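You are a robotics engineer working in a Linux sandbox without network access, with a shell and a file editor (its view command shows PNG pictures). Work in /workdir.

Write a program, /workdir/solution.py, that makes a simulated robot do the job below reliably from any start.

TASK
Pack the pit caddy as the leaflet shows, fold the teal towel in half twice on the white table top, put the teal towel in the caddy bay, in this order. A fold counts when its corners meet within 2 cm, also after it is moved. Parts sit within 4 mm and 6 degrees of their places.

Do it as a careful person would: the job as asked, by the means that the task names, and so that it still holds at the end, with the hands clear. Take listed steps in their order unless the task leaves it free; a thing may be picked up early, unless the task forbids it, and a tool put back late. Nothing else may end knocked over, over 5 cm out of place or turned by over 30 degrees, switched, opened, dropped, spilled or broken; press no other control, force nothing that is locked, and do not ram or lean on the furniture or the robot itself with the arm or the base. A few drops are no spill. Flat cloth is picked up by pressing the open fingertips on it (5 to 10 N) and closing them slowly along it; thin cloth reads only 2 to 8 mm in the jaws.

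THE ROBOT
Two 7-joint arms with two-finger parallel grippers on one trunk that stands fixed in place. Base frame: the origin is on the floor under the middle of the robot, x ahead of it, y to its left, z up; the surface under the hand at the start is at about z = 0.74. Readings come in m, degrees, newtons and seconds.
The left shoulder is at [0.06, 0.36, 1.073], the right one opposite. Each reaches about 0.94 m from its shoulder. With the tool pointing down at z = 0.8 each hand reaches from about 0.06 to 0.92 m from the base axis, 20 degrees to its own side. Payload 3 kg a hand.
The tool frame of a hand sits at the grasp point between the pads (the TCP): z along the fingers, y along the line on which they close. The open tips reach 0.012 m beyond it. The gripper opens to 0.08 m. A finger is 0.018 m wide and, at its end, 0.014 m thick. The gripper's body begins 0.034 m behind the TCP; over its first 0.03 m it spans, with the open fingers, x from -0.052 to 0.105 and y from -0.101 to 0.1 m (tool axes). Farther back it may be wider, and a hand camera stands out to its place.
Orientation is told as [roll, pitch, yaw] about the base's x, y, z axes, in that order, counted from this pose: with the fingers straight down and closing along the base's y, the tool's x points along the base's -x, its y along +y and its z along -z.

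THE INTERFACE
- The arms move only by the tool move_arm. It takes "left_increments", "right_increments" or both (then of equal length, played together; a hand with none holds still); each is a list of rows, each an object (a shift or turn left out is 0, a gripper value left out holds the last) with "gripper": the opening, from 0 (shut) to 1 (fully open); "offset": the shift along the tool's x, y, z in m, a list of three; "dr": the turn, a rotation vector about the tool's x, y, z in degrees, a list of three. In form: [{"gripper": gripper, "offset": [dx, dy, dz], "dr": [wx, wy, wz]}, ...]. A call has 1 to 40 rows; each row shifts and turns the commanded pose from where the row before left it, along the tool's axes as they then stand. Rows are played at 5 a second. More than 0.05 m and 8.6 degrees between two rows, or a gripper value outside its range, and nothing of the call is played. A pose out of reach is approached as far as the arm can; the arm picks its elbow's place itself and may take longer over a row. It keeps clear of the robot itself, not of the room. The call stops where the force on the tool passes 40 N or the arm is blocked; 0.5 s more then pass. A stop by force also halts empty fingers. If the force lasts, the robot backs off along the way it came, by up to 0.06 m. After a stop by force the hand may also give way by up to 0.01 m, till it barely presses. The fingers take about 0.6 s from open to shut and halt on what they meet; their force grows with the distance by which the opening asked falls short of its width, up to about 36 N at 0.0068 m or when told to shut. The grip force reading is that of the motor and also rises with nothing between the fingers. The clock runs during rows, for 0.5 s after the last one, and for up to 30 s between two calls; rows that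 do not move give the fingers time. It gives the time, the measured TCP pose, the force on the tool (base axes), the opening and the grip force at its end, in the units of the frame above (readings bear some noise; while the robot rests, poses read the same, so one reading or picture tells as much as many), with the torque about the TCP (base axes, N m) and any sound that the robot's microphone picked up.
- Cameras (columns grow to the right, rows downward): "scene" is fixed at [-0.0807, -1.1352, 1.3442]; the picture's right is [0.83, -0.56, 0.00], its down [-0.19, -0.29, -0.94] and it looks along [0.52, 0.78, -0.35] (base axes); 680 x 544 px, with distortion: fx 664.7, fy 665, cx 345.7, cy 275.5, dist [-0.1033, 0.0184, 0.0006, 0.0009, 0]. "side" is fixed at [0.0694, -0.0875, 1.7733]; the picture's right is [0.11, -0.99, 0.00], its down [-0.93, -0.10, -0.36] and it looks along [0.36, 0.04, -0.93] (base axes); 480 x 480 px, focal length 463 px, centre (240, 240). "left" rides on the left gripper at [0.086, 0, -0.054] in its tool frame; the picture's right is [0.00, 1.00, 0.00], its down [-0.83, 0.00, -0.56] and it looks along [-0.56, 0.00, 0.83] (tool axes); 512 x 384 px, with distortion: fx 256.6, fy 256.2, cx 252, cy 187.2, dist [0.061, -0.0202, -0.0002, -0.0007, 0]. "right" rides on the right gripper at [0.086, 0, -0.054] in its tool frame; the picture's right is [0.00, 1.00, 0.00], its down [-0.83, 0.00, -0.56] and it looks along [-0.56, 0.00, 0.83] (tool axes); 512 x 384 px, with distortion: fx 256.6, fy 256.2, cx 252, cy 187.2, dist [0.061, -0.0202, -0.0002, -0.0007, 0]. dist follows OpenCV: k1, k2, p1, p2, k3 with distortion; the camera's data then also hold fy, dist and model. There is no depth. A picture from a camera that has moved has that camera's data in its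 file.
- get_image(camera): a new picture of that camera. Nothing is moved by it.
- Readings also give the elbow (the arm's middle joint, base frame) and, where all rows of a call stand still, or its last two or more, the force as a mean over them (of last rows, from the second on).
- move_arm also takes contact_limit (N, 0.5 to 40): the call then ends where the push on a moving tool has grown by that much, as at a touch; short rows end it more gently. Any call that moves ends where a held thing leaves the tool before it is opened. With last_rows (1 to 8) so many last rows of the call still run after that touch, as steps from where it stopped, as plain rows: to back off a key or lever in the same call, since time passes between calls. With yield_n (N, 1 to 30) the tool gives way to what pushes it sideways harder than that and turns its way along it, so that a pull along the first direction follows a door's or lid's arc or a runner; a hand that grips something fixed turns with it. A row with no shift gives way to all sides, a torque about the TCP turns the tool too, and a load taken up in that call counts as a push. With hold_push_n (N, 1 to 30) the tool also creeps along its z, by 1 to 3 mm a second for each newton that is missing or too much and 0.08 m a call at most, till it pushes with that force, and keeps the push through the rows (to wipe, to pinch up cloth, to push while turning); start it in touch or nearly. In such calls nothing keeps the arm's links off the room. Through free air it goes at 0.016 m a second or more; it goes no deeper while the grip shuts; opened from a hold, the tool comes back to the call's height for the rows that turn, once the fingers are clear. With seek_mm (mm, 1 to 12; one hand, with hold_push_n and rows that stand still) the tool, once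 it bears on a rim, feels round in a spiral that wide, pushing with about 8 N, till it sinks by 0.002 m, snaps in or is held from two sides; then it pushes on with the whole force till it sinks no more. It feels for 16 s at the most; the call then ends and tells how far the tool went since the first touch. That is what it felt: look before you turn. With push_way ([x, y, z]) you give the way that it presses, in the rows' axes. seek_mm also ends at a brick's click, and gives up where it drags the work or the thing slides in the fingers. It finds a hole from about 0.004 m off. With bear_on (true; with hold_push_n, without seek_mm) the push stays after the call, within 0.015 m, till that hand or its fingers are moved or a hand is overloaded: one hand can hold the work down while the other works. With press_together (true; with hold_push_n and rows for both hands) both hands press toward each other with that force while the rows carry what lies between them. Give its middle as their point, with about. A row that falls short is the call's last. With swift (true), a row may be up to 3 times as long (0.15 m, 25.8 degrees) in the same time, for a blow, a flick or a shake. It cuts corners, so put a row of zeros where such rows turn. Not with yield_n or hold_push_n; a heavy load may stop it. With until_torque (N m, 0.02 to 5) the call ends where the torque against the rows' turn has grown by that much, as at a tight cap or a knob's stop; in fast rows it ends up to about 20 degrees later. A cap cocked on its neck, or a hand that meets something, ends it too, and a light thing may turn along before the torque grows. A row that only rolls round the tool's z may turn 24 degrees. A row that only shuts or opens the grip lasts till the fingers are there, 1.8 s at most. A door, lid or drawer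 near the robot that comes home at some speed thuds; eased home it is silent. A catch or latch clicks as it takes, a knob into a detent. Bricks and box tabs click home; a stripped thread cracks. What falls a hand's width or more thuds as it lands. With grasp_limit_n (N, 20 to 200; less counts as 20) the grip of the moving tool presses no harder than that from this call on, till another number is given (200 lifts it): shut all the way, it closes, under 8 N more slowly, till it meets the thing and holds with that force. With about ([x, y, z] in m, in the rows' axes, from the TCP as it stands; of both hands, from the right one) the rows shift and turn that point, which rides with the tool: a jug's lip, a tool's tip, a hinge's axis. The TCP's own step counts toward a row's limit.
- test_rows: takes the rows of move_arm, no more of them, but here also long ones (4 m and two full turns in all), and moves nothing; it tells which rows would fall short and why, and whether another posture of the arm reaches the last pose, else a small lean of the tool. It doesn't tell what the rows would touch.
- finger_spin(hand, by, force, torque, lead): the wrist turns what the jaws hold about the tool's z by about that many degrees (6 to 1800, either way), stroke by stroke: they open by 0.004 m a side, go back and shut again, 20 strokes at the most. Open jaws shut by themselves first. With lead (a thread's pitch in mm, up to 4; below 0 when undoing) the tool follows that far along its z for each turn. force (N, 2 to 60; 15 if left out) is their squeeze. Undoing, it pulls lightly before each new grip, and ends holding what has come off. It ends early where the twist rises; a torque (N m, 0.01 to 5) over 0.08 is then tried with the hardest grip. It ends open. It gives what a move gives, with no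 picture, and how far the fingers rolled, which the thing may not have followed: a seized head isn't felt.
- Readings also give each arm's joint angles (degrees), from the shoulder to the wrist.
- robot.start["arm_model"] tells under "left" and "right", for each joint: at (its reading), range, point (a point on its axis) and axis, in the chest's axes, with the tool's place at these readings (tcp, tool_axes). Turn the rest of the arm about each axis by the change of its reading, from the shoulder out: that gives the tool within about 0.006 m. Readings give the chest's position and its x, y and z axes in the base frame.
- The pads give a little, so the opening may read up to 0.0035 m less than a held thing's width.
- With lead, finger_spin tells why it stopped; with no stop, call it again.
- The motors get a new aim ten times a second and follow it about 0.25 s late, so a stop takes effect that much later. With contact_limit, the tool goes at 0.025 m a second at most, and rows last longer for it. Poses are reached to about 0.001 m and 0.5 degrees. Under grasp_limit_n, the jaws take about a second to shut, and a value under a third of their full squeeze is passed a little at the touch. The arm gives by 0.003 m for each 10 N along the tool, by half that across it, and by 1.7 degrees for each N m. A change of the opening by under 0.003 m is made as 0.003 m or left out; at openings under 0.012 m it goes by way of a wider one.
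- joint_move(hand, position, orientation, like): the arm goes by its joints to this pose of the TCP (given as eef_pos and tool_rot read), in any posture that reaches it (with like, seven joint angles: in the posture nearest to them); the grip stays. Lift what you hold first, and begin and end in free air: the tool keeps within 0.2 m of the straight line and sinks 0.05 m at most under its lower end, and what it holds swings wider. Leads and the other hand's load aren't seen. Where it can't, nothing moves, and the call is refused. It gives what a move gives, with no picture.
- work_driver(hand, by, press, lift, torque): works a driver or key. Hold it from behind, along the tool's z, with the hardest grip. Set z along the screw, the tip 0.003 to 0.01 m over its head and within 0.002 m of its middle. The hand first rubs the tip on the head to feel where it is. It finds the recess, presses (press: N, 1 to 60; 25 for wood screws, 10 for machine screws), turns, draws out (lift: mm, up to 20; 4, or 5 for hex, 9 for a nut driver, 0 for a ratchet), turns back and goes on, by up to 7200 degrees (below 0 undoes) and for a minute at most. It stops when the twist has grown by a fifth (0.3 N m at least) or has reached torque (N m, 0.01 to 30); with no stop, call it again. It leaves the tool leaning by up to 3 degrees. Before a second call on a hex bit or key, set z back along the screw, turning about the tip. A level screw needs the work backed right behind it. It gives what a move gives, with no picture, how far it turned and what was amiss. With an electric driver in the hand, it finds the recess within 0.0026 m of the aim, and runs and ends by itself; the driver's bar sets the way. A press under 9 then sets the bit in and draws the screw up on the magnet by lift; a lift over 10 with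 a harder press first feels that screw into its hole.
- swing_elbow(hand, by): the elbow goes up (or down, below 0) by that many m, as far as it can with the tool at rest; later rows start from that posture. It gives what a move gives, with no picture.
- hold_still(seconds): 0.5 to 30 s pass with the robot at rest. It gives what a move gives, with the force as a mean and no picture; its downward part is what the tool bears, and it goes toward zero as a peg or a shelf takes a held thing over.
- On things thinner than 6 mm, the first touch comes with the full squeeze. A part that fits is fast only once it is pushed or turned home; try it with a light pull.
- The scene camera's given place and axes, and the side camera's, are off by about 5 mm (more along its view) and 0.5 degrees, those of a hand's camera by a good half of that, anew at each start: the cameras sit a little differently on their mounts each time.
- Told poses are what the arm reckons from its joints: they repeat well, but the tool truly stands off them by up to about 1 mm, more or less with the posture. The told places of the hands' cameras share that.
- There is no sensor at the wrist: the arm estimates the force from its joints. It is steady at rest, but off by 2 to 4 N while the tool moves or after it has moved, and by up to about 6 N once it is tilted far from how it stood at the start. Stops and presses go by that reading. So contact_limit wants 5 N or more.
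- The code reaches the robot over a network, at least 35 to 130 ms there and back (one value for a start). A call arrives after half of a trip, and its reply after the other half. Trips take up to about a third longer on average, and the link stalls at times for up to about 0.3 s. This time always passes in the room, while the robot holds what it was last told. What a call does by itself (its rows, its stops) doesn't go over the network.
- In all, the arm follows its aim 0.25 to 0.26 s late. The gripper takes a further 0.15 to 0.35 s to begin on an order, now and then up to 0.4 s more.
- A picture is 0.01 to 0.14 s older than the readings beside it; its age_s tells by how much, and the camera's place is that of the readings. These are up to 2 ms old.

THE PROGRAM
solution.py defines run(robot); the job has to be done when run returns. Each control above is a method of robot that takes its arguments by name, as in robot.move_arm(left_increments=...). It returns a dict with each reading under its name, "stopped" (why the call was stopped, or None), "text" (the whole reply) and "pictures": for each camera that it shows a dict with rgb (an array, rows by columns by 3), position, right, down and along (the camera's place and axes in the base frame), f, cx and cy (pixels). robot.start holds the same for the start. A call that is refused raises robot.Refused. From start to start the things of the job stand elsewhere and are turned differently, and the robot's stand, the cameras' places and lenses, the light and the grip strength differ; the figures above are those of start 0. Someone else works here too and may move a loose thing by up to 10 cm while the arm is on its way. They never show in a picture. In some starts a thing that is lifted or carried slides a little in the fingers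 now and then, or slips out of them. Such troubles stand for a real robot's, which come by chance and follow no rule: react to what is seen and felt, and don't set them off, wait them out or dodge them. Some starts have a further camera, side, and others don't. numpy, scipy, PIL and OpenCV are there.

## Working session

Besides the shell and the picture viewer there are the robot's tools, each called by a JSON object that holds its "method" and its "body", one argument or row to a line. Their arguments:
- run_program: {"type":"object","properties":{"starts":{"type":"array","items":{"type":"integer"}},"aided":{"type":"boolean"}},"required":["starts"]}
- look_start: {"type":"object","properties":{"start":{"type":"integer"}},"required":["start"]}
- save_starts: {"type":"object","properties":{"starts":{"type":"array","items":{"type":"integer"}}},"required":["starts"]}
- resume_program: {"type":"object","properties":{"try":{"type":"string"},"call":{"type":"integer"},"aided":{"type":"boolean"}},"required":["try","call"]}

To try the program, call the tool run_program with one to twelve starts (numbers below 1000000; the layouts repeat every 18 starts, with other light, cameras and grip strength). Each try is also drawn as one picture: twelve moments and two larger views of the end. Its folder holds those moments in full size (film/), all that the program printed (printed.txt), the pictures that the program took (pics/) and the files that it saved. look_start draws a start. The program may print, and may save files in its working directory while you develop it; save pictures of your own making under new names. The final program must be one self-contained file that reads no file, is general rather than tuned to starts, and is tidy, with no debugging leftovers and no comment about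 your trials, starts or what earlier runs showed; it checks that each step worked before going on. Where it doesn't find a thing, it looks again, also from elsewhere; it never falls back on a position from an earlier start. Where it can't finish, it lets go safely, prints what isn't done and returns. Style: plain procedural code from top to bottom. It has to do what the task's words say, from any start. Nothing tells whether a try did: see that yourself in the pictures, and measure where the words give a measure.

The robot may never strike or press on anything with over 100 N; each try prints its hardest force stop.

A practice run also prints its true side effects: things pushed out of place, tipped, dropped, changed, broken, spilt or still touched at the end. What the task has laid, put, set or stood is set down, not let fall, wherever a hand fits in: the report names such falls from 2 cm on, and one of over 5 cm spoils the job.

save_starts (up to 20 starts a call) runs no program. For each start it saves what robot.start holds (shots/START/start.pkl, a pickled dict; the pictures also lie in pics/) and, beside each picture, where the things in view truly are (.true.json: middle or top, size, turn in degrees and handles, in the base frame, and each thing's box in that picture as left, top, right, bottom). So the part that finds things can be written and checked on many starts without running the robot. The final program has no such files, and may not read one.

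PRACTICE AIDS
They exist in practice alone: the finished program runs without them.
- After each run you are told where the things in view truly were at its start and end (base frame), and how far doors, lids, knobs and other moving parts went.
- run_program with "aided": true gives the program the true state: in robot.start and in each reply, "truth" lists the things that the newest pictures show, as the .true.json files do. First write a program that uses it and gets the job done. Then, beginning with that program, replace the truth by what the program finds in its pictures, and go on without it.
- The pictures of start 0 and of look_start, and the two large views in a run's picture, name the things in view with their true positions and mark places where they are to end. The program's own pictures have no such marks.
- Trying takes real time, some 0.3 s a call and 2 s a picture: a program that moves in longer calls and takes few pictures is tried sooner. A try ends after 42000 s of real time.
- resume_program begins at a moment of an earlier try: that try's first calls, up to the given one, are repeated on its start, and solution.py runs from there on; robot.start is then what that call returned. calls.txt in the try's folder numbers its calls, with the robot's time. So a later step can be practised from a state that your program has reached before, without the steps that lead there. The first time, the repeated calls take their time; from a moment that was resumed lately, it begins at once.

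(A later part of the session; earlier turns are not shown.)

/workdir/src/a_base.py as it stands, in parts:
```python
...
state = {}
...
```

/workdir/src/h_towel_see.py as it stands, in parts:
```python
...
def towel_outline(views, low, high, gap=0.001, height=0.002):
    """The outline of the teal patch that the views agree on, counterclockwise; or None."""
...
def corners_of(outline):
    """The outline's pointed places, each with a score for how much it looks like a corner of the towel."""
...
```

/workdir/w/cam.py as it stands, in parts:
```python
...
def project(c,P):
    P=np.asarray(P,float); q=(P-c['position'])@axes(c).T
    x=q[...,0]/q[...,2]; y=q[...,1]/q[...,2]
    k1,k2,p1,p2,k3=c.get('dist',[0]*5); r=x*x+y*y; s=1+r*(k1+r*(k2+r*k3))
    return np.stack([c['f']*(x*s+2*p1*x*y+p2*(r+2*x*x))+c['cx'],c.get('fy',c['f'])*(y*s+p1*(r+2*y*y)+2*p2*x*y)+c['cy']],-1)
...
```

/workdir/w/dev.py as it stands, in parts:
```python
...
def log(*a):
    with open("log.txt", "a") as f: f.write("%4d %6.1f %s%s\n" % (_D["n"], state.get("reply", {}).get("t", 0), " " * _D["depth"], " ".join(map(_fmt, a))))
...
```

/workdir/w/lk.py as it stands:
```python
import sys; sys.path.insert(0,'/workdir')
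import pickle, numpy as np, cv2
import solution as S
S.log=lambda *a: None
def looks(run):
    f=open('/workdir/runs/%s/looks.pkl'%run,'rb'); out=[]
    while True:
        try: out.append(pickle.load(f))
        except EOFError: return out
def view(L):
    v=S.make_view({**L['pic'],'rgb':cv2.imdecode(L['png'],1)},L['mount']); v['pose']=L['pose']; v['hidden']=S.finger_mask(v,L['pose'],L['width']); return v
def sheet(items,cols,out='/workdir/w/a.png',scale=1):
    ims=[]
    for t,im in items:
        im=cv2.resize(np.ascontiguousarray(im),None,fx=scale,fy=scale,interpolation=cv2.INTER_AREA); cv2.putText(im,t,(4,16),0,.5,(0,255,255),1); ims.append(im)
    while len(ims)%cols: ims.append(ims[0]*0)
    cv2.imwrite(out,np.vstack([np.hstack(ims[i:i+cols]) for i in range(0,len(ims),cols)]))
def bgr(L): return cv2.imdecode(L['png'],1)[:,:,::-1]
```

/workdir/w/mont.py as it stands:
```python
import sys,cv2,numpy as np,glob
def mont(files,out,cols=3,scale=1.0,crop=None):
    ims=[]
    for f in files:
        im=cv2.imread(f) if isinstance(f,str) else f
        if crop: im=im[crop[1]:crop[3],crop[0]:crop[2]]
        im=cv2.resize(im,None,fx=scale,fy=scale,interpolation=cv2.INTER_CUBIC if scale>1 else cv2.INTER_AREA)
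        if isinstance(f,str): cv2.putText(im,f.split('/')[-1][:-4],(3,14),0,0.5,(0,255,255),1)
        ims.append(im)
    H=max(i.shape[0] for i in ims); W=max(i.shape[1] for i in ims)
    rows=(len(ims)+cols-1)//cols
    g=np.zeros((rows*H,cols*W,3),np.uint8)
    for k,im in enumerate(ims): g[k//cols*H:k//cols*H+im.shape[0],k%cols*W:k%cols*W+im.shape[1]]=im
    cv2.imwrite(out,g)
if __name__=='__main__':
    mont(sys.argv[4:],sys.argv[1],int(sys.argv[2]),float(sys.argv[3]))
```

```bash
cd /workdir && python3 w/mont.py w/a.png 6 0.7 runs/055_start0/s*_see.png runs/055_start14/s*_see.png; ls runs/055_start0/s*_see.png | wc -l
```

```text
12
```

View /workdir/w/a.png

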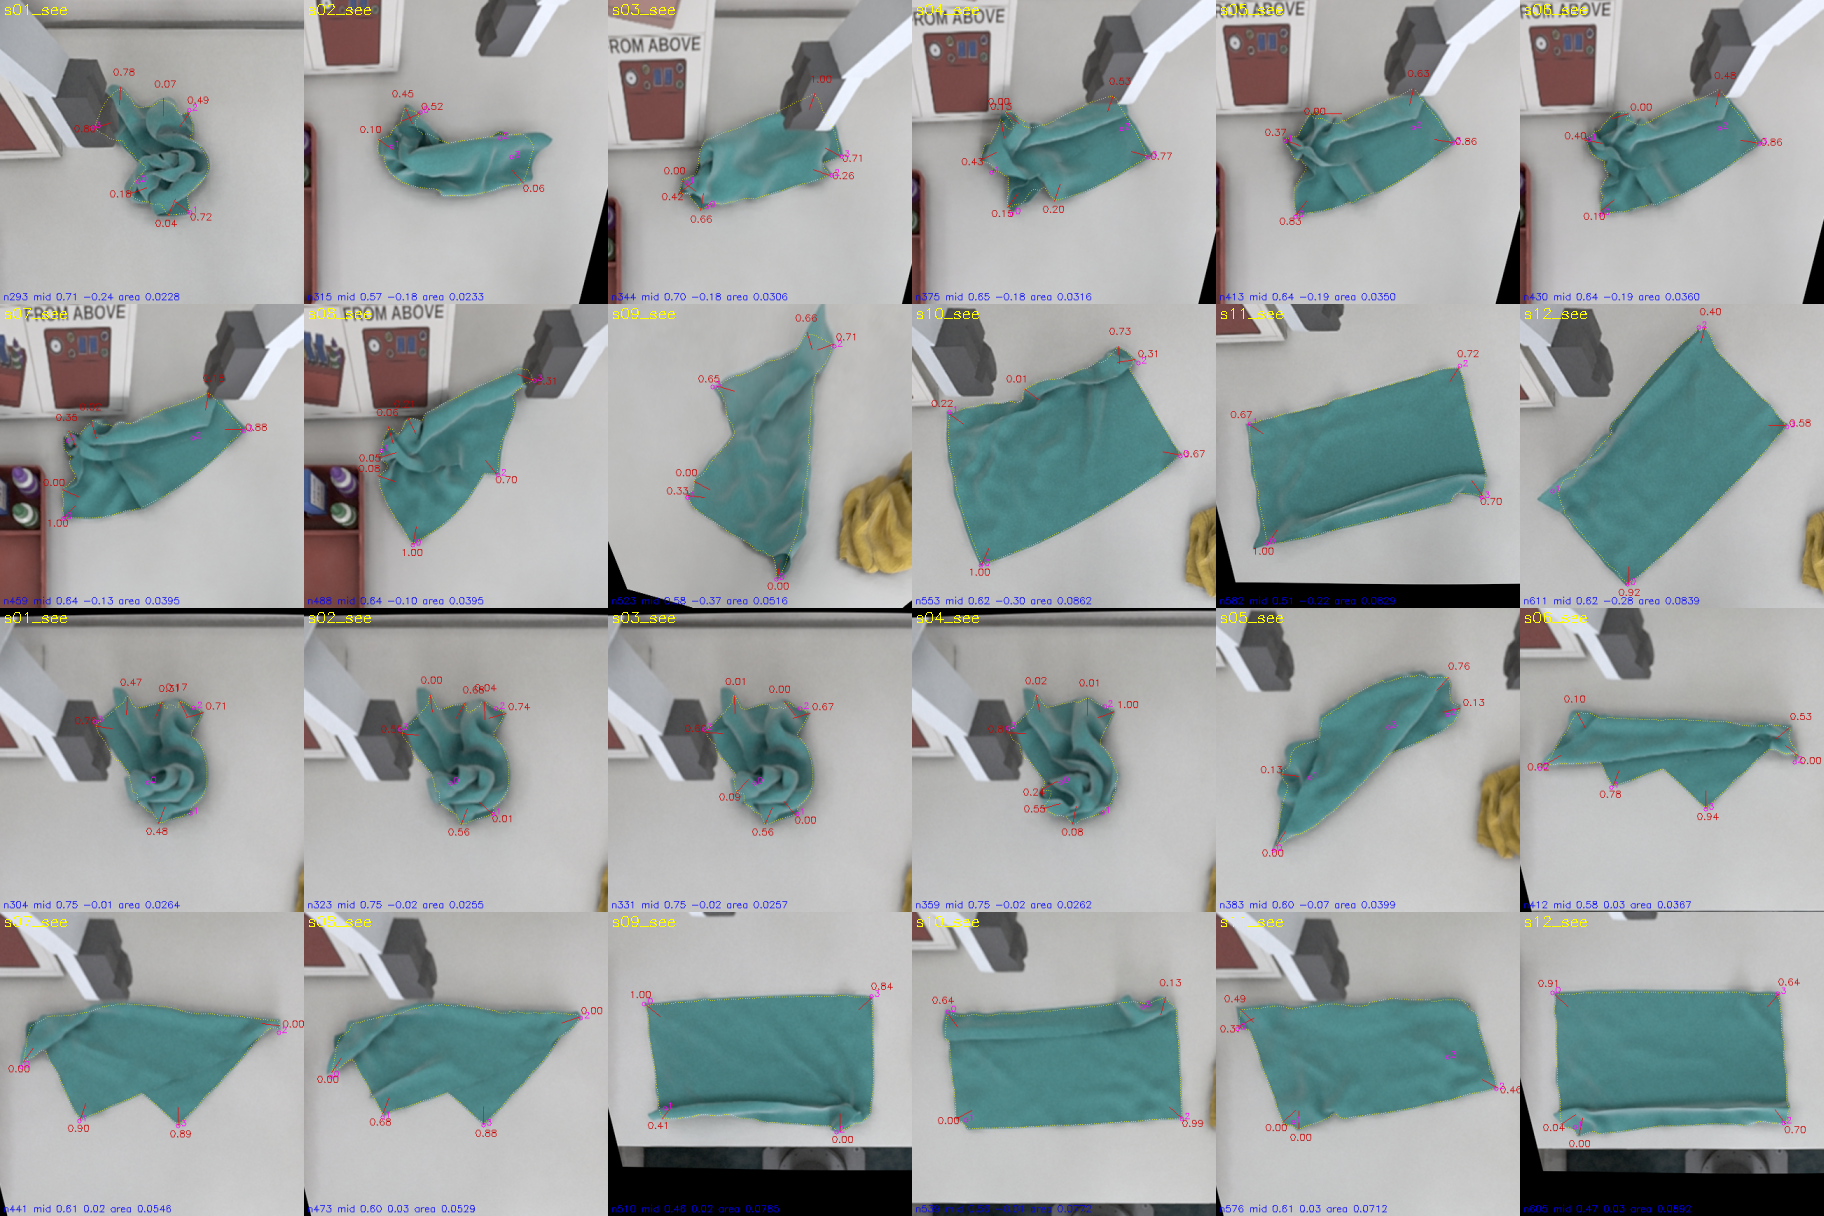

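```bash
cd /workdir && cat > w/rounds.py <<'E'
import sys,re
for run in sys.argv[1:]:
    txt=open('/workdir/runs/%s/log.txt'%run).read()
    if 'PACKED' in txt: txt=txt[txt.index('PACKED'):]
    print('==',run)
    cur=''
    for l in txt.splitlines():
        m=re.match(r'\s*(\d+)\s+([\d.]+)\s+(.*)',l)
        if not m: continue
        n,t,r=m.groups()
        if r.startswith('TRUE'):
            if cur: print(cur)
            cur='%4s'%n
        elif r.startswith('plan_pair'): cur+=' P%s'%re.search(r'\[([\d.e-]+)',r).group(1)[:4]
        elif r.startswith('plan_single'): cur+=' S%s%s'%(re.search(r'\[([\d.e-]+)',r).group(1)[:4], 'L' if '{left' in r else 'R')
        elif r.startswith('nip'):
            h=r.split()[1]; w=re.search(h+r':([\d.e-]+)',r[r.index('->'):]).group(1); cur+=' n%s%.1f'%(h[0],float(w)*1000)
        elif r.startswith('take_corner') and '-> 0' in r: cur+=' X'
        elif r.startswith('pull_taut'): cur+=' taut%s'%r.split('->')[1].split()[0][:5]
        elif r.startswith('lay_down'): cur+=' lay' if 'True' in r else ' nolay'; 
        elif r.startswith('> give_up'): cur+=' GIVEUP'
        elif r.startswith('> fold_along'): cur+=' FOLD1'
        elif r.startswith('> fold_across'): cur+=' FOLD2'
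        elif r.startswith('> draw_packet'): cur+=' DRAW'
        elif r.startswith('RECT'): cur+=' '+r[:r.index('->')].replace('RECT ','')+('ok' if 'None' not in r else 'bad')
        elif r.startswith('edge_near') and r.rstrip().endswith('None'): cur+=' noedge'
        elif r.startswith('STOP') and 'touch' not in r: cur+=' [%s]'%r[5:45]
        elif r.startswith('TEXT'): cur+=' <%s>'%r[5:45]
        elif r.startswith('REFUSED'): cur+=' REFUSED'
        elif r.startswith(('DONE','END')): cur+=' '+r[:4]
        elif r.startswith(('fold_along','fold_across')) and 'False' in r: cur+=' cant'
    print(cur)
E
python3 w/rounds.py 055_start{0,1,14,2,3,4,9,15}
```

```text
== 055_start0
 293 P0 S0.81R nr6.4 lay
 315 P0.16 nl12.8 nr2.2 taut0.223 lay
 344 P0.50 nl5.1 nr2.6 taut0.214 lay
 375 P0.46 nl4.8 nr0.0 [stopped in row 12 (right hand): the held] nr2.2 taut0.209 lay
 413 P0.68 nl1.9 X
 430 P0.52 nl6.7 nr1.9 taut0.245 lay
 459 P0.38 nl6.1 nr1.9 taut0.251 lay
 488 P0.37 nl2.2 nr2.9 taut0.428 lay <left hand out of reach, approached as fa> <left hand out of reach, approached as fa> <left hand out of reach, approached as fa> <left hand out of reach, approached as fa>
 523 P1.44 nl2.2 nr2.6 taut0.322 lay
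 553 P4.99 nl2.9 nr2.2 taut0.346 lay
 582 P4.75 nl2.6 nr2.6 taut0.358 lay
 611 FOLD1 nl2.6 nr2.2 taut0.371 lay END 
== 055_start1
 405 P0 S0.60R nr6.7 lay
 427 P0.66 nl2.3 nr2.5 taut0.409 lay
 456 P2.37 nl2.5 nr3.0 taut0.378 lay
 485 FOLD1 cant P5.82 nl2.5 nr8.4 taut0.37 lay
 514 FOLD1 nl2.7 nr2.7 taut0.376 lay
 540 [397. 134. 396. 138.] 6.3 ok FOLD2 nr2.3 nr3.4 nr3.6 lay
 573 [205. 140. 189. 138.] 9.3 ok DRAW nl2.5
 587 [205. 139. 185. 139.] 7.2 bad
 593 P0.44 nl2.3 nr2.3 taut0.149 lay
 624 P0.54 nl0.0 nl0.0 X nr3.0
 656 P0.88 nl0.0 nl1.7 nr2.5 taut0.319 lay
 693 FOLD1 nl2.1 nr2.3 taut0.376 lay
 719 [390. 138. 401. 134.] 6.4 ok FOLD2 nl5.1 lay
 745 [202. 145. 197. 137.] 6.4 ok DRAW nl3.6
 760 [200. 144. 197. 137.] 4.5 ok DRAW nl4.6
 775 [204. 143. 202. 138.] 2.5 ok DONE END 
== 055_start14
 304 P0.26 nl2.9 X
 323 P0.36 [stopped in row 30 (left hand): the arm w]
 331 P0.39 <left hand out of reach, approached as fa> <left hand out of reach, approached as fa> nl49.7 <left hand out of reach, approached as fa> <left hand out of reach, approached as fa> nl49.7 X nr8.5
 359 P0.22 S0.75R nr2.2 <right hand out of reach, approached as f> lay
 383 P0.52 nl3.4 nr3.4 taut0.297 lay
 412 P1.41 nl3.2 nr2.7 taut0.378 lay
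 441 P0.81 nl2.4 nr0.0 nr0.0 X
 473 P0.70 nl2.9 nr0.0 nr4.6 taut0.323 lay
 510 P4.99 nl2.2 nr2.2 taut0.349 lay
 539 P1.60 [stopped in row 1 (left hand): the held t] nl0.0 nl2.4 nr2.2 taut0.415 lay
 576 P1.37 nl2.7 nr2.9 taut0.346 lay
 605 FOLD1 nl2.2 nr2.2 taut0.380 lay END 
== 055_start2
 542 P0 S0.90R nr7.3 lay
 565 P0.57 nl7.0 nr3.2 taut0.340 lay
 594 P1.26 nl3.2 nr2.4 taut0.298 lay
 623 P0.77 nl2.4 X
 640 P0.49 nl3.5 X
 657 P0.71 nl3.2 X
 674 P0.70 nl4.9 nr3.0 taut0.320 lay
 703 P0.41 nl2.4 nr2.4 taut0.284 lay
 732 P0.17 nl0.0 nl2.7 <right hand out of reach, approached as f> nr2.4 taut0.189 lay
 769 P2.58 nl2.4 nr2.4 taut0.353 lay
 798 P1.64 nl2.7 X
 815 P0.98 nl2.2 X END 
== 055_start3
 306 P0.19 S0.81L nl12.0 lay
 330 P0.59 nl2.7 nr6.3 taut0.213 lay
 359 P0.25 nl1.8 X
 376 P0.39 nl2.4 X
 393 P0.24 nl5.4 X
 410 P0.49 nl2.4 X
 427 P0.25 nl2.4 X
 444 P0.44 nl12.6 X
 461 P0.33 nl3.9 X
 478 P0.18 S0.28L X
 491 P0.16 S0.30L X
 504 P0.15 S0.25L X END 
== 055_start4
 299 P0 S0.80R nr5.8 lay
 321 P0.51 nl7.1 nr3.7 taut0.245 lay
 350 P0.77 nl2.4 nr2.4 taut0.236 lay [stopped in row 5 (left hand): the arm wa] [stopped in row 3 (left hand): the arm wa] [stopped in row 1 (left hand): the arm wa] [stopped in row 1 (left hand): the arm wa] [stopped in row 1 (left hand): the arm wa] [stopped in row 1 (left hand): the arm wa]
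 383 P3.03 nl0.0 nl2.0 nr5.8 taut0.275 GIVEUP
 418 P0.18 S0.80L nl2.4 lay <left hand out of reach, approached as fa> <left hand out of reach, approached as fa> <left hand out of reach, approached as fa>
 445 P0.53 nl2.4 [stopped in row 2 (left hand): the arm wa] [stopped in row 2 (left hand): the arm wa] [stopped in row 3 (left hand): the arm wa] [stopped in row 5 (right hand): the arm w] [stopped in row 3 (right hand): the arm w] [stopped in row 4 (right hand): the arm w] nr2.0 taut0.148 lay
 477 P0.59 nl2.7 nr6.5 taut0.380 lay
 506 P0.44 nl2.0 nr2.0 taut0.376 lay
 535 P0.88 nl2.0 nr4.8 taut0.403 lay
 564 P3.15 nl4.8 nr2.7 taut0.370 lay
 593 P2.25 nl2.7 nr2.4 taut0.355 lay
 622 P2.98 nl10.9 X END 
== 055_start9
 427 P0.30 nl4.1 nr7.5 taut0.172 lay
 456 P0.32 nl0.0 nl0.9 X nr9.2
 488 P0.43 nl3.6 nr1.9 taut0.263 lay
 517 P1.37 nl2.7 nr4.1 taut0.358 lay
 546 P0.31 S1.09L nl2.4 lay
 569 P0 S0.20L nl6.6 lay
 591 P0.38 nl2.4 nr3.7 taut0.291 lay
 620 P0.83 nl3.9 nr3.2 taut0.370 lay
 649 P0.54 nl2.6 nr2.2 taut0.300 lay
 678 P0 S0.20L nl4.3 lay
 700 P0.50 nl6.8 nr2.4 taut0.176 lay
 729 P0.67 X nr2.2 END 
== 055_start15
 423 P0.41 nl2.2 nr2.9 taut0.178 lay
 452 P1.79 [stopped in row 12 (left hand): the held ] nl2.6 nr2.0 taut0.354 lay
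 482 FOLD1 nl2.2 nr2.9 taut0.376 lay
 508 [394. 133. 393. 132.] 5 ok FOLD2 nr2.2 nr3.5 nr3.5 GIVEUP
 535 P2.30 nl2.2 nr2.2 taut0.371 lay
 564 FOLD1 nl2.4 nr2.2 taut0.365 lay
 590 [393. 131. 394. 136.] 6 ok FOLD2 cant P5.64 nl2.4 [stopped in row 12 (right hand): the held] nr2.2 taut0.376 lay
 620 FOLD1 nl2.2 [stopped in row 1 (right hand): the force] nr2.2 taut0.374 lay
 646 [395. 132. 394. 136.] 5.2 ok FOLD2 [stopped in row 4 (right hand): the force] nr2.2 nr3.1 nr4.6 lay
 680 [180. 185. 216. 131.] 25.2 bad
 686 P0.52 nl2.6 nr3.3 [stopped in row 5 (right hand): the held ] taut0.203 GIVEUP
 713 P0.14 S1.05R nr6.4 lay
 736 P0.61 nl2.6 nr2.2 taut0.333 lay END 
```

```bash
cd /workdir && python3 w/mont.py w/a.png 6 0.7 runs/055_start2/s*_see.png runs/055_start3/s*_see.png; python3 w/mont.py w/b.png 6 0.7 runs/055_start4/s*_see.png runs/055_start9/s*_see.png
```

```text
(no output)
```

View /workdir/w/a.png

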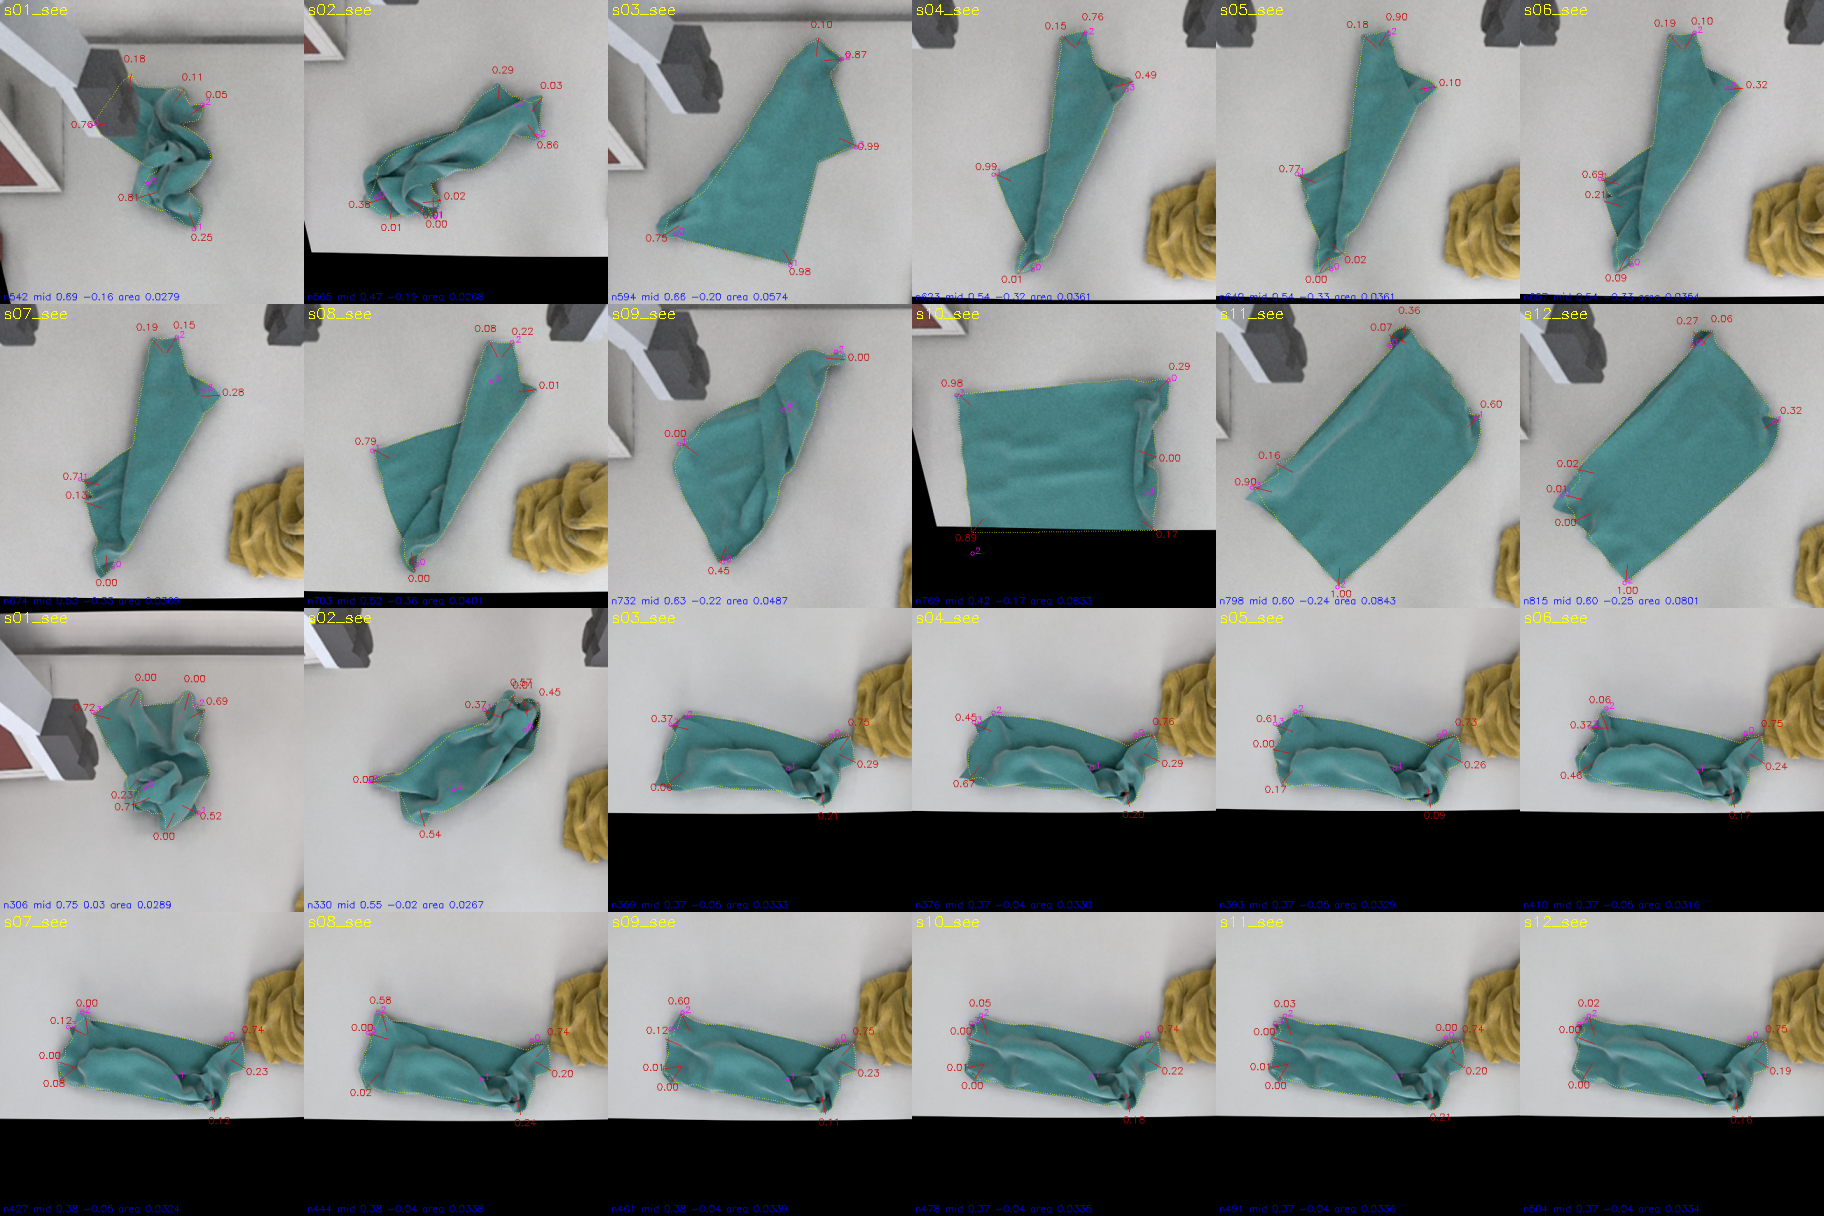

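View /workdir/w/b.png

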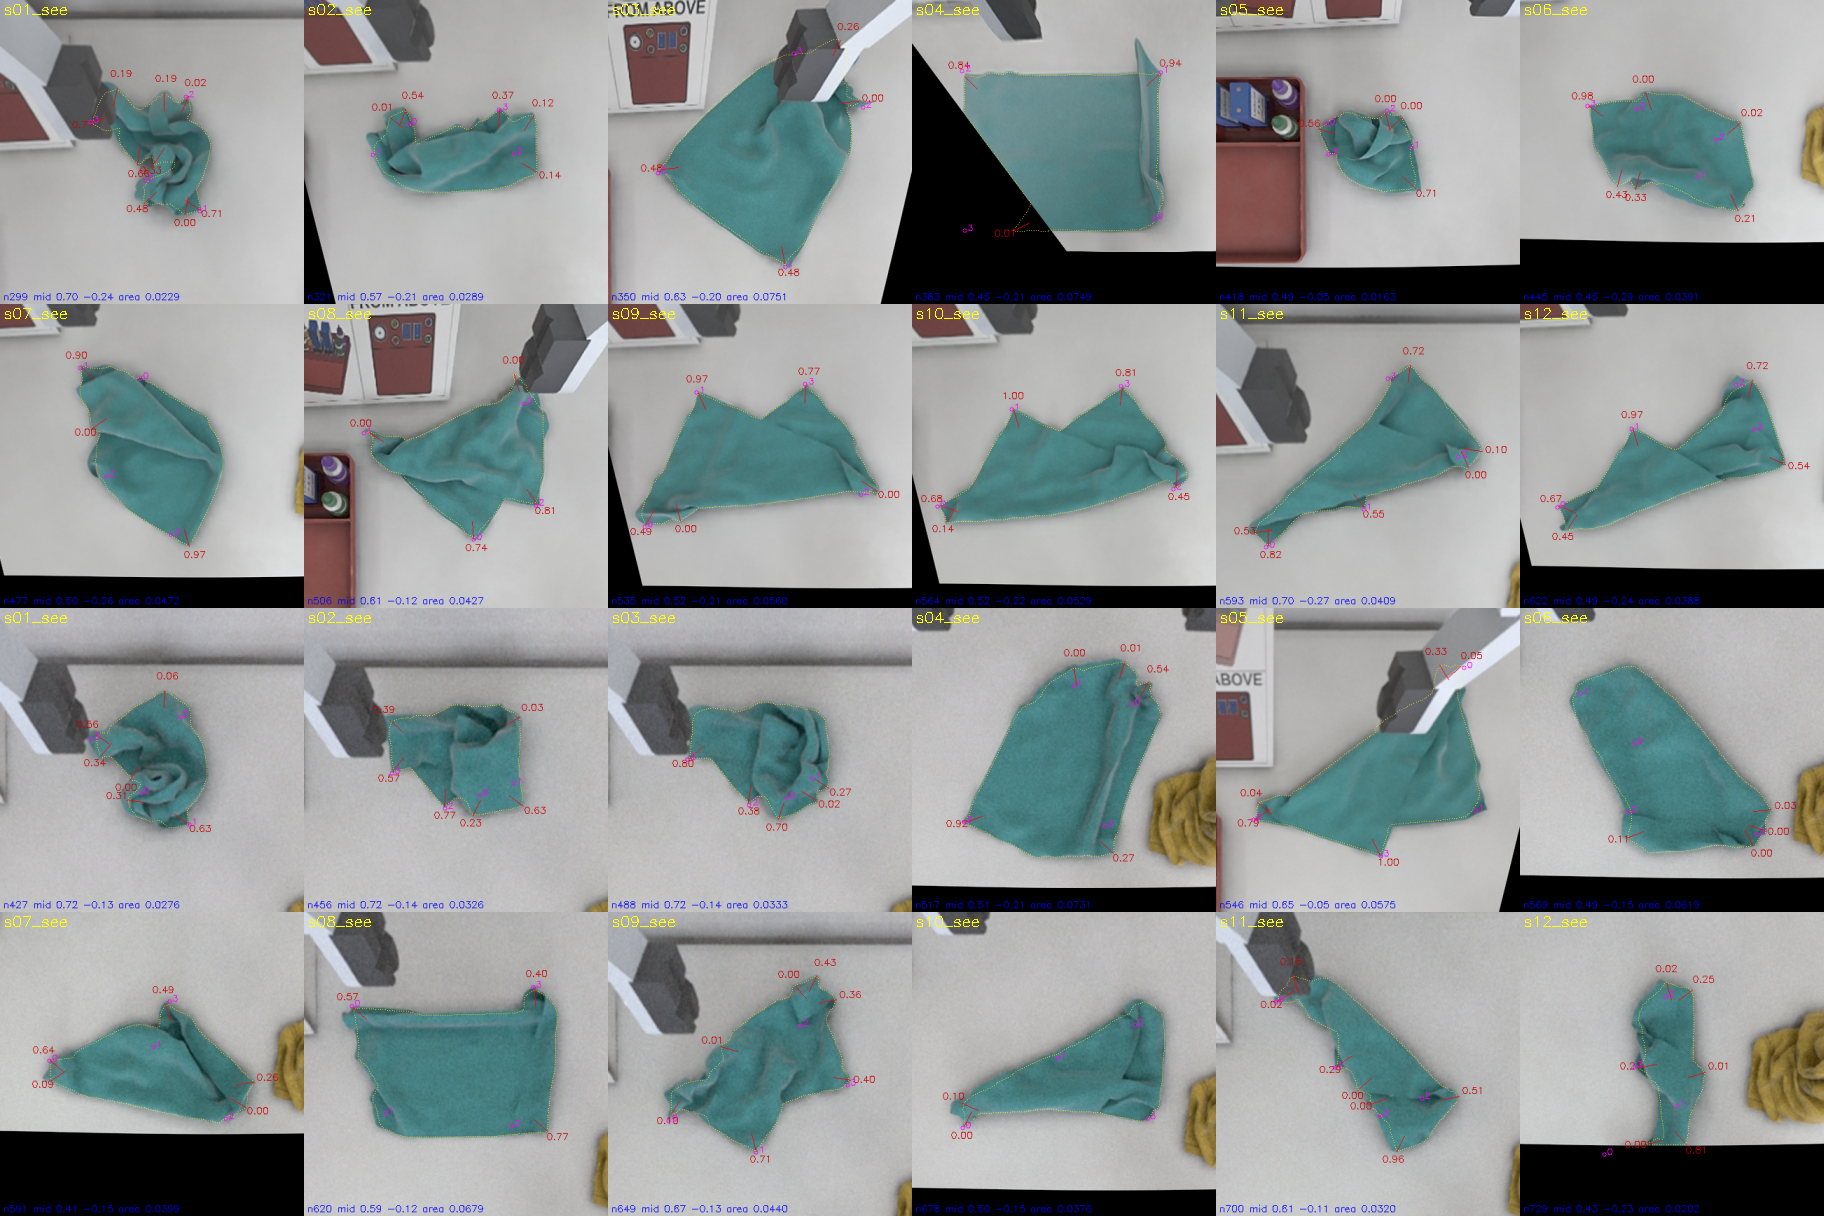

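```bash
cd /workdir && cat > w/t1.py <<'E'
from lk import *
import re
items=[]
for run,ns in [('055_start6',[337]),('055_start16',[340]),('055_start0',range(414,425)),('055_start2',list(range(624,635))+list(range(799,810))),('055_start3',list(range(360,371))+list(range(479,486))),('055_start4',range(623,640)),('055_start9',range(730,736)),('055_start14',range(305,318))]:
    Ls=[L for L in looks(run) if L['n'] in ns and L['by']=='take_corner']
    txt=open('/workdir/runs/%s/log.txt'%run).read()
    for L in Ls:
        if not re.search(r'\n\s*%d\s+[\d.]+\s+take_corner -> 0'%L['n'],txt): continue
        im=np.ascontiguousarray(bgr(L)); v=view(L)
        pl=[l for l in txt.splitlines() if ('plan_pair' in l or 'plan_single' in l) and int(l.split()[0])<L['n'] and 'tip' in l][-1]
        m=re.search(L['hand']+r':\[\{tip:\[\s*([-\d.]+)\s+([-\d.]+)',pl); tip=np.array([float(m.group(1)),float(m.group(2))])
        S.state.update(L['state'])
        o=S.towel_outline([v],tip-.1,tip+.1)
        if o is not None:
            for p in S.project(v,np.c_[o,np.full(len(o),.742)])[::2]: cv2.circle(im,tuple(map(int,p)),0,(0,255,255),-1)
            for c in S.corners_of(o): cv2.circle(im,tuple(map(int,S.project(v,np.r_[c['tip'],.742]))),4,(255,0,0),1)
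        cv2.circle(im,tuple(map(int,S.project(v,np.r_[tip,.742]))),5,(0,0,255),2)
        items.append(('%s %d%s'%(run,L['n'],L['hand'][0]),im))
sheet(items,4,scale=.85)
E
cd w && python3 t1.py
```

```text
(no output)
```

View /workdir/w/a.png

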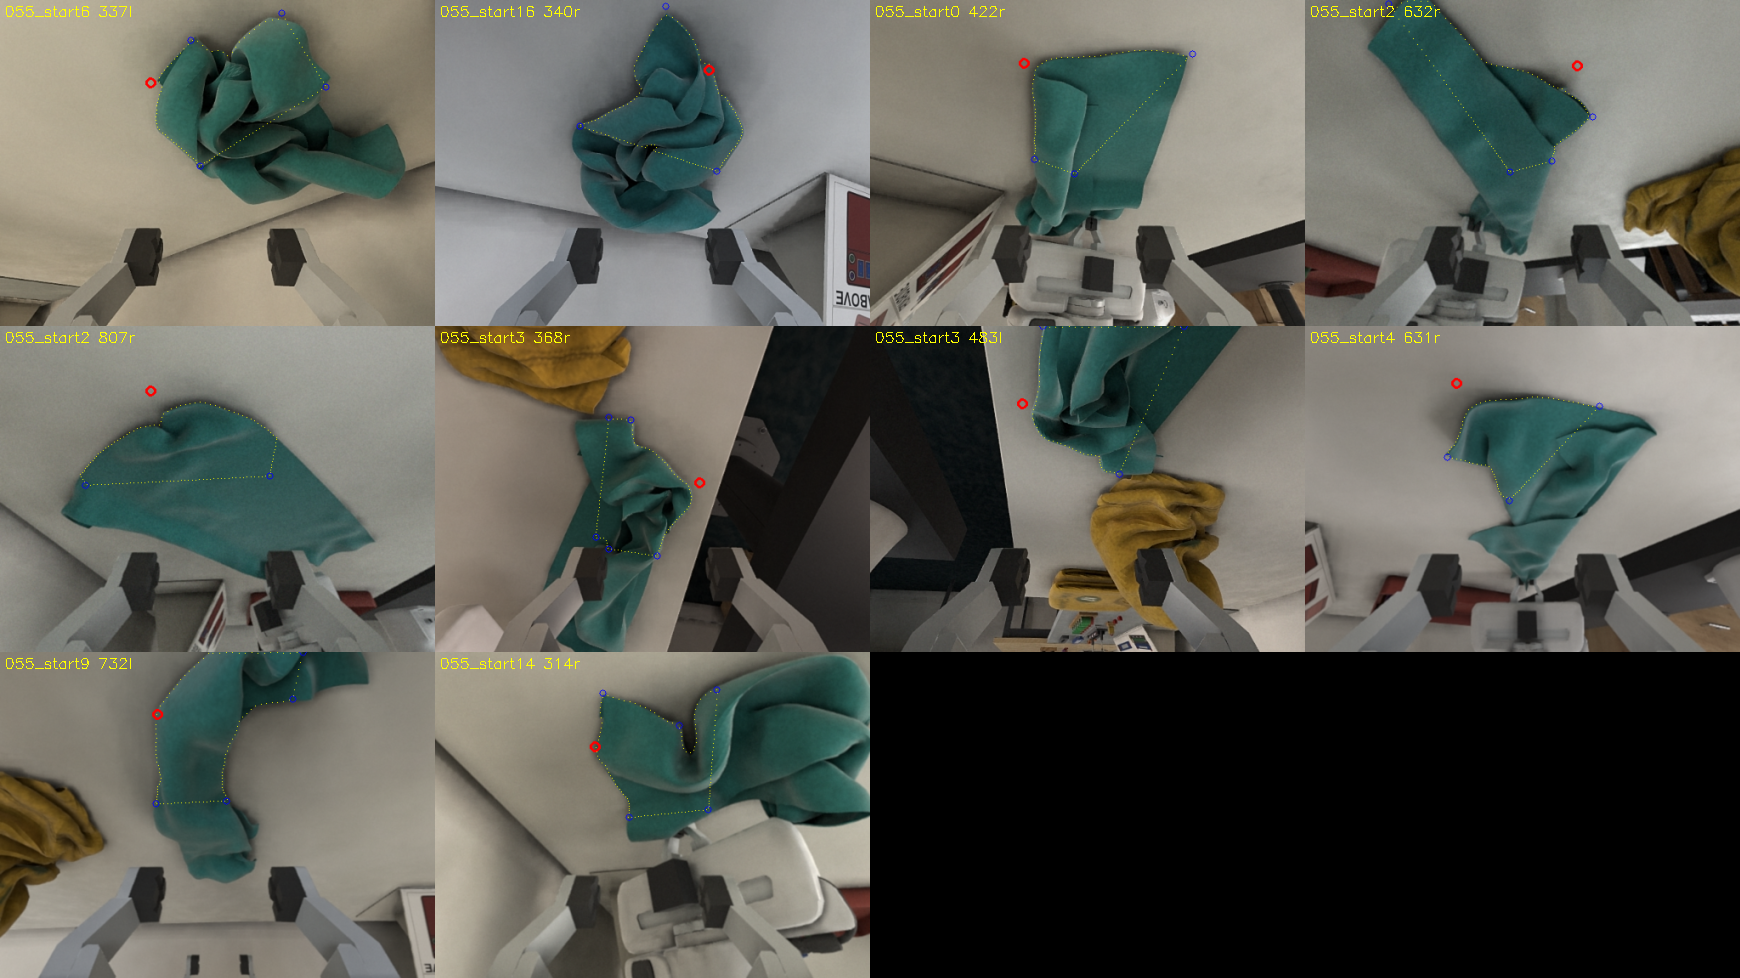

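```bash
cd /workdir
cat > w/ds.py <<'E'
# dataset of overview pairs -> w/ds.pkl
from lk import *
import glob,os
out=[]
for d in sorted(sum([glob.glob('/workdir/runs/%s_start*'%r) for r in sys.argv[1:]],[])):
    run=os.path.basename(d); Ls=[L for L in looks(run) if L['by'] in('see_towel','<listcomp>','overview')]
    Ls=[L for L in Ls if 'rounds' in L['state'] and L['state']['rounds']>0]
    last=None
    for a,b in zip(Ls,Ls[1:]):
        if a['hand']=='left' and b['hand']=='right' and b['n']==a['n']+1:
            t=[t for t in (b['truth'] or [])+(a['truth'] or []) if 'towel' in t['name']]
            if not t: continue
            tc=np.array(t[0]['own_corners'])
            if last is not None and np.abs(tc-last).max()<.004: continue
            last=tc
            for L in (a,b): L['truth']=None
            out.append(dict(run=run,n=b['n'],L=[a,b],tc=tc))
pickle.dump(out,open('/workdir/w/ds.pkl','wb')); print(len(out))
E
cd w && python3 ds.py 055 && python3 - <<'E'
from lk import *
L=[L for L in looks('055_start0') if L['n']>290][3]
print([t for t in L['truth'] if 'towel' in t['name']])
E
cd .. && sed -n 1,60p src/d_world.py
```

```text
93
[{'name': 'teal towel', 'centre': [0.557, -0.163, 0.759], 'corners': [[0.517, -0.301, 0.741], [0.584, -0.316, 0.75], [0.649, -0.095, 0.747], [0.56, -0.051, 0.747]], 'top_z': 0.803, 'own_corners': [[0.637, -0.123, 0.741], [0.578, -0.074, 0.741], [0.592, -0.26, 0.741], [0.56, -0.279, 0.741]], 'lies_open': 0.23}]


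# ---------------------------------------------------------------- the things and their shapes

BOTTLE_COLOURS = ("purple", "green", "yellow", "red")
CADDY_HALF = np.array([0.1478, 0.1277])
CADDY_CORNER, RIM_HEIGHT, FOOT_HEIGHT, FOOT_INSET = 0.012, 0.0355, 0.0015, 0.002
CADDY_WALL, CADDY_FLOOR, CADDY_DIVIDER = 0.037, 0.004, 0.042
POST, POST_TOP = np.array([0.094, 0.088]), 0.118
SOCKETS, SOCKET_TOP = (np.array([0.094, -0.016]), np.array([0.094, -0.058])), 0.036
RINGS = {"yellow": np.array([0.120, 0.028]), "red": np.array([0.068, 0.028]),
         "purple": np.array([0.120, -0.102]), "green": np.array([0.068, -0.102])}
RING_TOP, RING_RADII = 0.028, (0.0144, 0.0180)
BAY, BAY_HALF = np.array([-0.052, 0.0]), np.array([0.092, 0.124])
WHEEL_RADIUS, WHEEL_HEIGHT = 0.029, 0.025
DISH_RADIUS = 0.022
PACK_SIZE, PACK_ROUNDING = np.array([0.025, 0.047, 0.096]), 0.0004
LABEL = np.array([[-0.0202, 0.036], [0.0202, 0.036], [0.0202, 0.0865], [-0.0202, 0.0865]])
BAND, CAP = (0.030, 0.050), (0.058, 0.074)
HEIGHTS = {"wheel": WHEEL_HEIGHT, "pack": 0.096, "bottle": 0.088}
LEAFLET_HALF, LEAFLET_SLOPE = 0.21, np.array([0.150, 0.263])


def placed(frame, points):
    """Points of a thing that stands on the table at frame (x, y, yaw), in the base frame."""
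    return np.asarray(points, float) @ turn(frame[2]).T + [frame[0], frame[1], state["table"]]


def in_caddy(spot, height=0.0):
    return placed(state["caddy"], [spot[0], spot[1], height])


def caddy_spots(points):
    """Where these points lie over the caddy's floor."""
    return (np.asarray(points)[..., :2] - state["caddy"][:2]) @ turn(state["caddy"][2])[:2, :2]


def span(low, high, gap):
    return np.linspace(low, high, int(np.ceil((high - low) / gap)) + 1)


def drum(radius, bottom, top):
    return np.vstack([arc(radius, z, count=max(4, int(radius / 0.0009))) for z in span(bottom, top, 0.007)])


def block(low, high, gap=0.007):
    return lattice(*[span(a, b, gap) for a, b in zip(low, high)])


def part_cloud(part):
    if part["kind"] == "wheel":
        points = np.vstack([drum(WHEEL_RADIUS, 0, WHEEL_HEIGHT), arc(0.015, WHEEL_HEIGHT, count=10)])
    elif part["kind"] == "pack":
        points = block(PACK_SIZE * [-0.5, -0.5, 0], PACK_SIZE * [0.5, 0.5, 1], 0.0085)
    else:
        points = np.vstack([drum(0.014, 0, 0.054), drum(0.009, 0.058, 0.074), drum(0.003, 0.081, 0.088)])
    return part["foot"] + points @ part["axes"].T


def caddy_cloud():
```

```bash
cd /workdir && sed -n 60,100p src/d_world.py; cat src/f_survey.py
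```

```text
def caddy_cloud():
    u, v = CADDY_HALF
    pieces = [block([x - 0.002, -v, 0.016], [x + 0.002, v, CADDY_WALL]) for x in (0.002 - u, CADDY_DIVIDER, u - 0.002)]
    pieces += [block([-u, y - 0.002, 0.016], [u, y + 0.002, CADDY_WALL]) for y in (0.002 - v, v - 0.002)]
    pieces += [drum(0.018, 0.02, RING_TOP) + np.r_[spot, 0] for spot in RINGS.values()]
    pieces += [block([-0.027, -0.016, SOCKET_TOP], [0.027, 0.016, SOCKET_TOP]) + np.r_[spot, 0] for spot in SOCKETS]
    pieces.append(drum(0.002, 0.01, POST_TOP) + np.r_[POST, 0])
    return placed(state["caddy"], np.vstack(pieces))


def leaflet_cloud():
    sheet = lattice(span(0, 1, 0.03), span(-LEAFLET_HALF, LEAFLET_HALF, 0.012))
    face = np.c_[sheet[:, 0] * LEAFLET_SLOPE[0], sheet[:, 1], sheet[:, 0] * LEAFLET_SLOPE[1]]
    stand = block([0.02, -LEAFLET_HALF, 0], [0.19, LEAFLET_HALF, 0.26], 0.02)
    stand = stand[stand[:, 2] * LEAFLET_SLOPE[0] < stand[:, 0] * LEAFLET_SLOPE[1]]
    return placed(state["leaflet"], np.vstack([face, stand]))


def make_seats():
    """The places in the caddy, in the leaflet's order."""
    seats = [("wheel", "dark", POST, CADDY_FLOOR + level * WHEEL_HEIGHT, POST_TOP) for level in range(4)]
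    seats += [("pack", "blue", spot, CADDY_FLOOR, SOCKET_TOP) for spot in SOCKETS]
    seats += [("bottle", colour, RINGS[colour], CADDY_FLOOR, RING_TOP) for colour in BOTTLE_COLOURS]
    return [dict(zip(("kind", "colour", "spot", "rest", "rim"), seat), filled=False) for seat in seats]


def seated(seat, frame=None):
    """The part as it sits in this seat, with the caddy at frame or where it was last seen."""
    frame = state["caddy"] if frame is None else frame
    return {"kind": seat["kind"], "colour": seat["colour"], "foot": placed(frame, [*seat["spot"], seat["rest"]]),
            "axes": turn(frame[2] + 90)}


def packed_clouds(frame=None):
    return [part_cloud(seated(seat, frame)) for seat in state["seats"] if seat["filled"]]


def obstacles(without=()):
    """Points on everything that stands on the table, except the given parts."""
    loose = [part_cloud(part) for part in state["parts"] if not any(part is other for other in without)]
    return np.vstack([caddy_cloud(), leaflet_cloud(), *state["heaps"].values(), *packed_clouds(), *loose])


# ---------------------------------------------------------------- looking round

OTHER = {"left": "right", "right": "left"}
SAFE_HEIGHT = 0.30
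ROOM = np.array([0.46, 0.30])  # The hands stay this near to the caddy ahead and to the left, where walls stand.


def rest_pose(hand):
    """Where a hand waits, out of the other one's way."""
    y = max(0.42, state["caddy"][1] + 0.05) if hand == "left" else -0.52
    return np.array([0.44, y, state["table"] + 0.34, 0, 20, 0])


def hop(robot, goals, **options):
    """Moves hands to their poses, straight up first where they are low."""
    ways = {}
    for hand, goal in goals.items():
        here = state["aim"][hand]
        ways[hand] = [np.r_[here[:2], max(here[2], min(goal[2], state["table"] + SAFE_HEIGHT)), here[3:]], goal]
    return move(robot, ways, **options)


def first_looks(robot):
    """Calibrates the hands' cameras and finds the caddy and the leaflet."""
    views = []
    for left_y, right_y in ((0.33, -0.20), (0.55, -0.05), (0.10, -0.45)):
        hop(robot, {hand: [0.52, y, state["table"] + 0.38, 0, 25, 0] for hand, y in zip(HANDS, (left_y, right_y))},
            opening=0.08)
        for hand in HANDS:
            if hand not in state["mount"]:
                view = make_view(robot.get_image(camera=hand)["pictures"][hand])
                mount, share = find_mount(view, state["pose"][hand])
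                if share > 0.6:
                    state["mount"][hand] = mount
            views.append(look(robot, hand))
        state["caddy"] = find_caddy(views[-2:])
        if state["caddy"] is not None and len(state["mount"]) == 2:
            break
    if state["caddy"] is None:
        raise Unfinished("the caddy was not found")
    x, y = state["caddy"][:2]
    state["walls"] = np.array([x, y]) + ROOM
    views = []
    for aside in (-0.05, 0.08, -0.2):
        hop(robot, {"left": [x + 0.08, y + aside, state["table"] + 0.33, 0, -25, 0], "right": rest_pose("right")})
        views.append(look(robot, "left"))
        state["leaflet"] = find_leaflet(views)
        if state["leaflet"] is not None:
            return
    raise Unfinished("the leaflet was not found")


def follow_caddy(view, search=True):
    """Measures the caddy anew in this view; False if it can't be made out."""
    frame, share = refit_caddy([view], state["caddy"])
    if share < 0.55:
        frame = find_caddy([view]) if search else None
    if frame is not None:
        state["caddy"] = frame
    return frame is not None


def viewpoints():
    """Hands and poses from which to look over the table, the most telling first."""
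    x, y = state["caddy"][:2]
    spots = [("left", 0.09, -0.22, 0, 30, 0), ("right", 0.06, -0.56, 15, 20, 0), ("left", 0.19, -0.12, 0, 22, 0),
             ("left", 0.10, -0.34, 0, 22, -25), ("left", 0.10, 0.08, 0, 25, 0), ("right", 0.16, -0.42, 0, 20, 25)]
    return [(hand, np.array([x + ahead, y + aside, state["table"] + 0.33, *angles]))
            for hand, ahead, aside, *angles in spots]


def look_from(robot, hand, pose):
    hop(robot, {hand: pose, OTHER[hand]: rest_pose(OTHER[hand])}, opening=0.08)
    return look(robot, hand)


def table_cells(gap):
    """Points on the table round the caddy and on the floor of its bay."""
    x, y = state["caddy"][:2]
    cells = block([x - 0.24, y - 0.64, state["table"]], [x + 0.48, y + 0.34, state["table"]], gap)
    spots = caddy_spots(cells)
    in_bay = (np.abs(spots - BAY) < BAY_HALF - 0.01).all(axis=1)
    cells[in_bay, 2] += CADDY_FLOOR
    ahead, aside = ((cells[:, :2] - state["leaflet"][:2]) @ turn(state["leaflet"][2])[:2, :2]).T
    on_leaflet = (ahead > -0.005) & (np.abs(aside) < LEAFLET_HALF)
    return cells[(in_bay | (np.abs(spots) > CADDY_HALF + 0.01).any(axis=1)) & ~on_leaflet]


def survey(robot):
    """Finds the caddy, the parts that are still loose and the heaps of cloth."""
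    wanted = Counter((seat["kind"], seat["colour"]) for seat in state["seats"] if not seat["filled"])
    views, found = [], {}
    for hand, pose in viewpoints():
        view = look_from(robot, hand, pose)
        if not views:
            follow_caddy(view)
        views.append(covered(view, packed_clouds()))
        cells = table_cells(0.004)
        for key, count in wanted.items():
            for some in (views, views[-1:]):
                if len(found.get(key, ())) < count:
                    found[key] = max(found.get(key, []), find_parts(some, *key, count, cells), key=len)
        if all(len(found[key]) == count for key, count in wanted.items()):
            break
    state["parts"] = [part for parts in found.values() for part in parts]
    state["heaps"]["towel"] = heap_cloud(views, "teal", table_cells(0.012), 0.075)
    state["views"] = views
```

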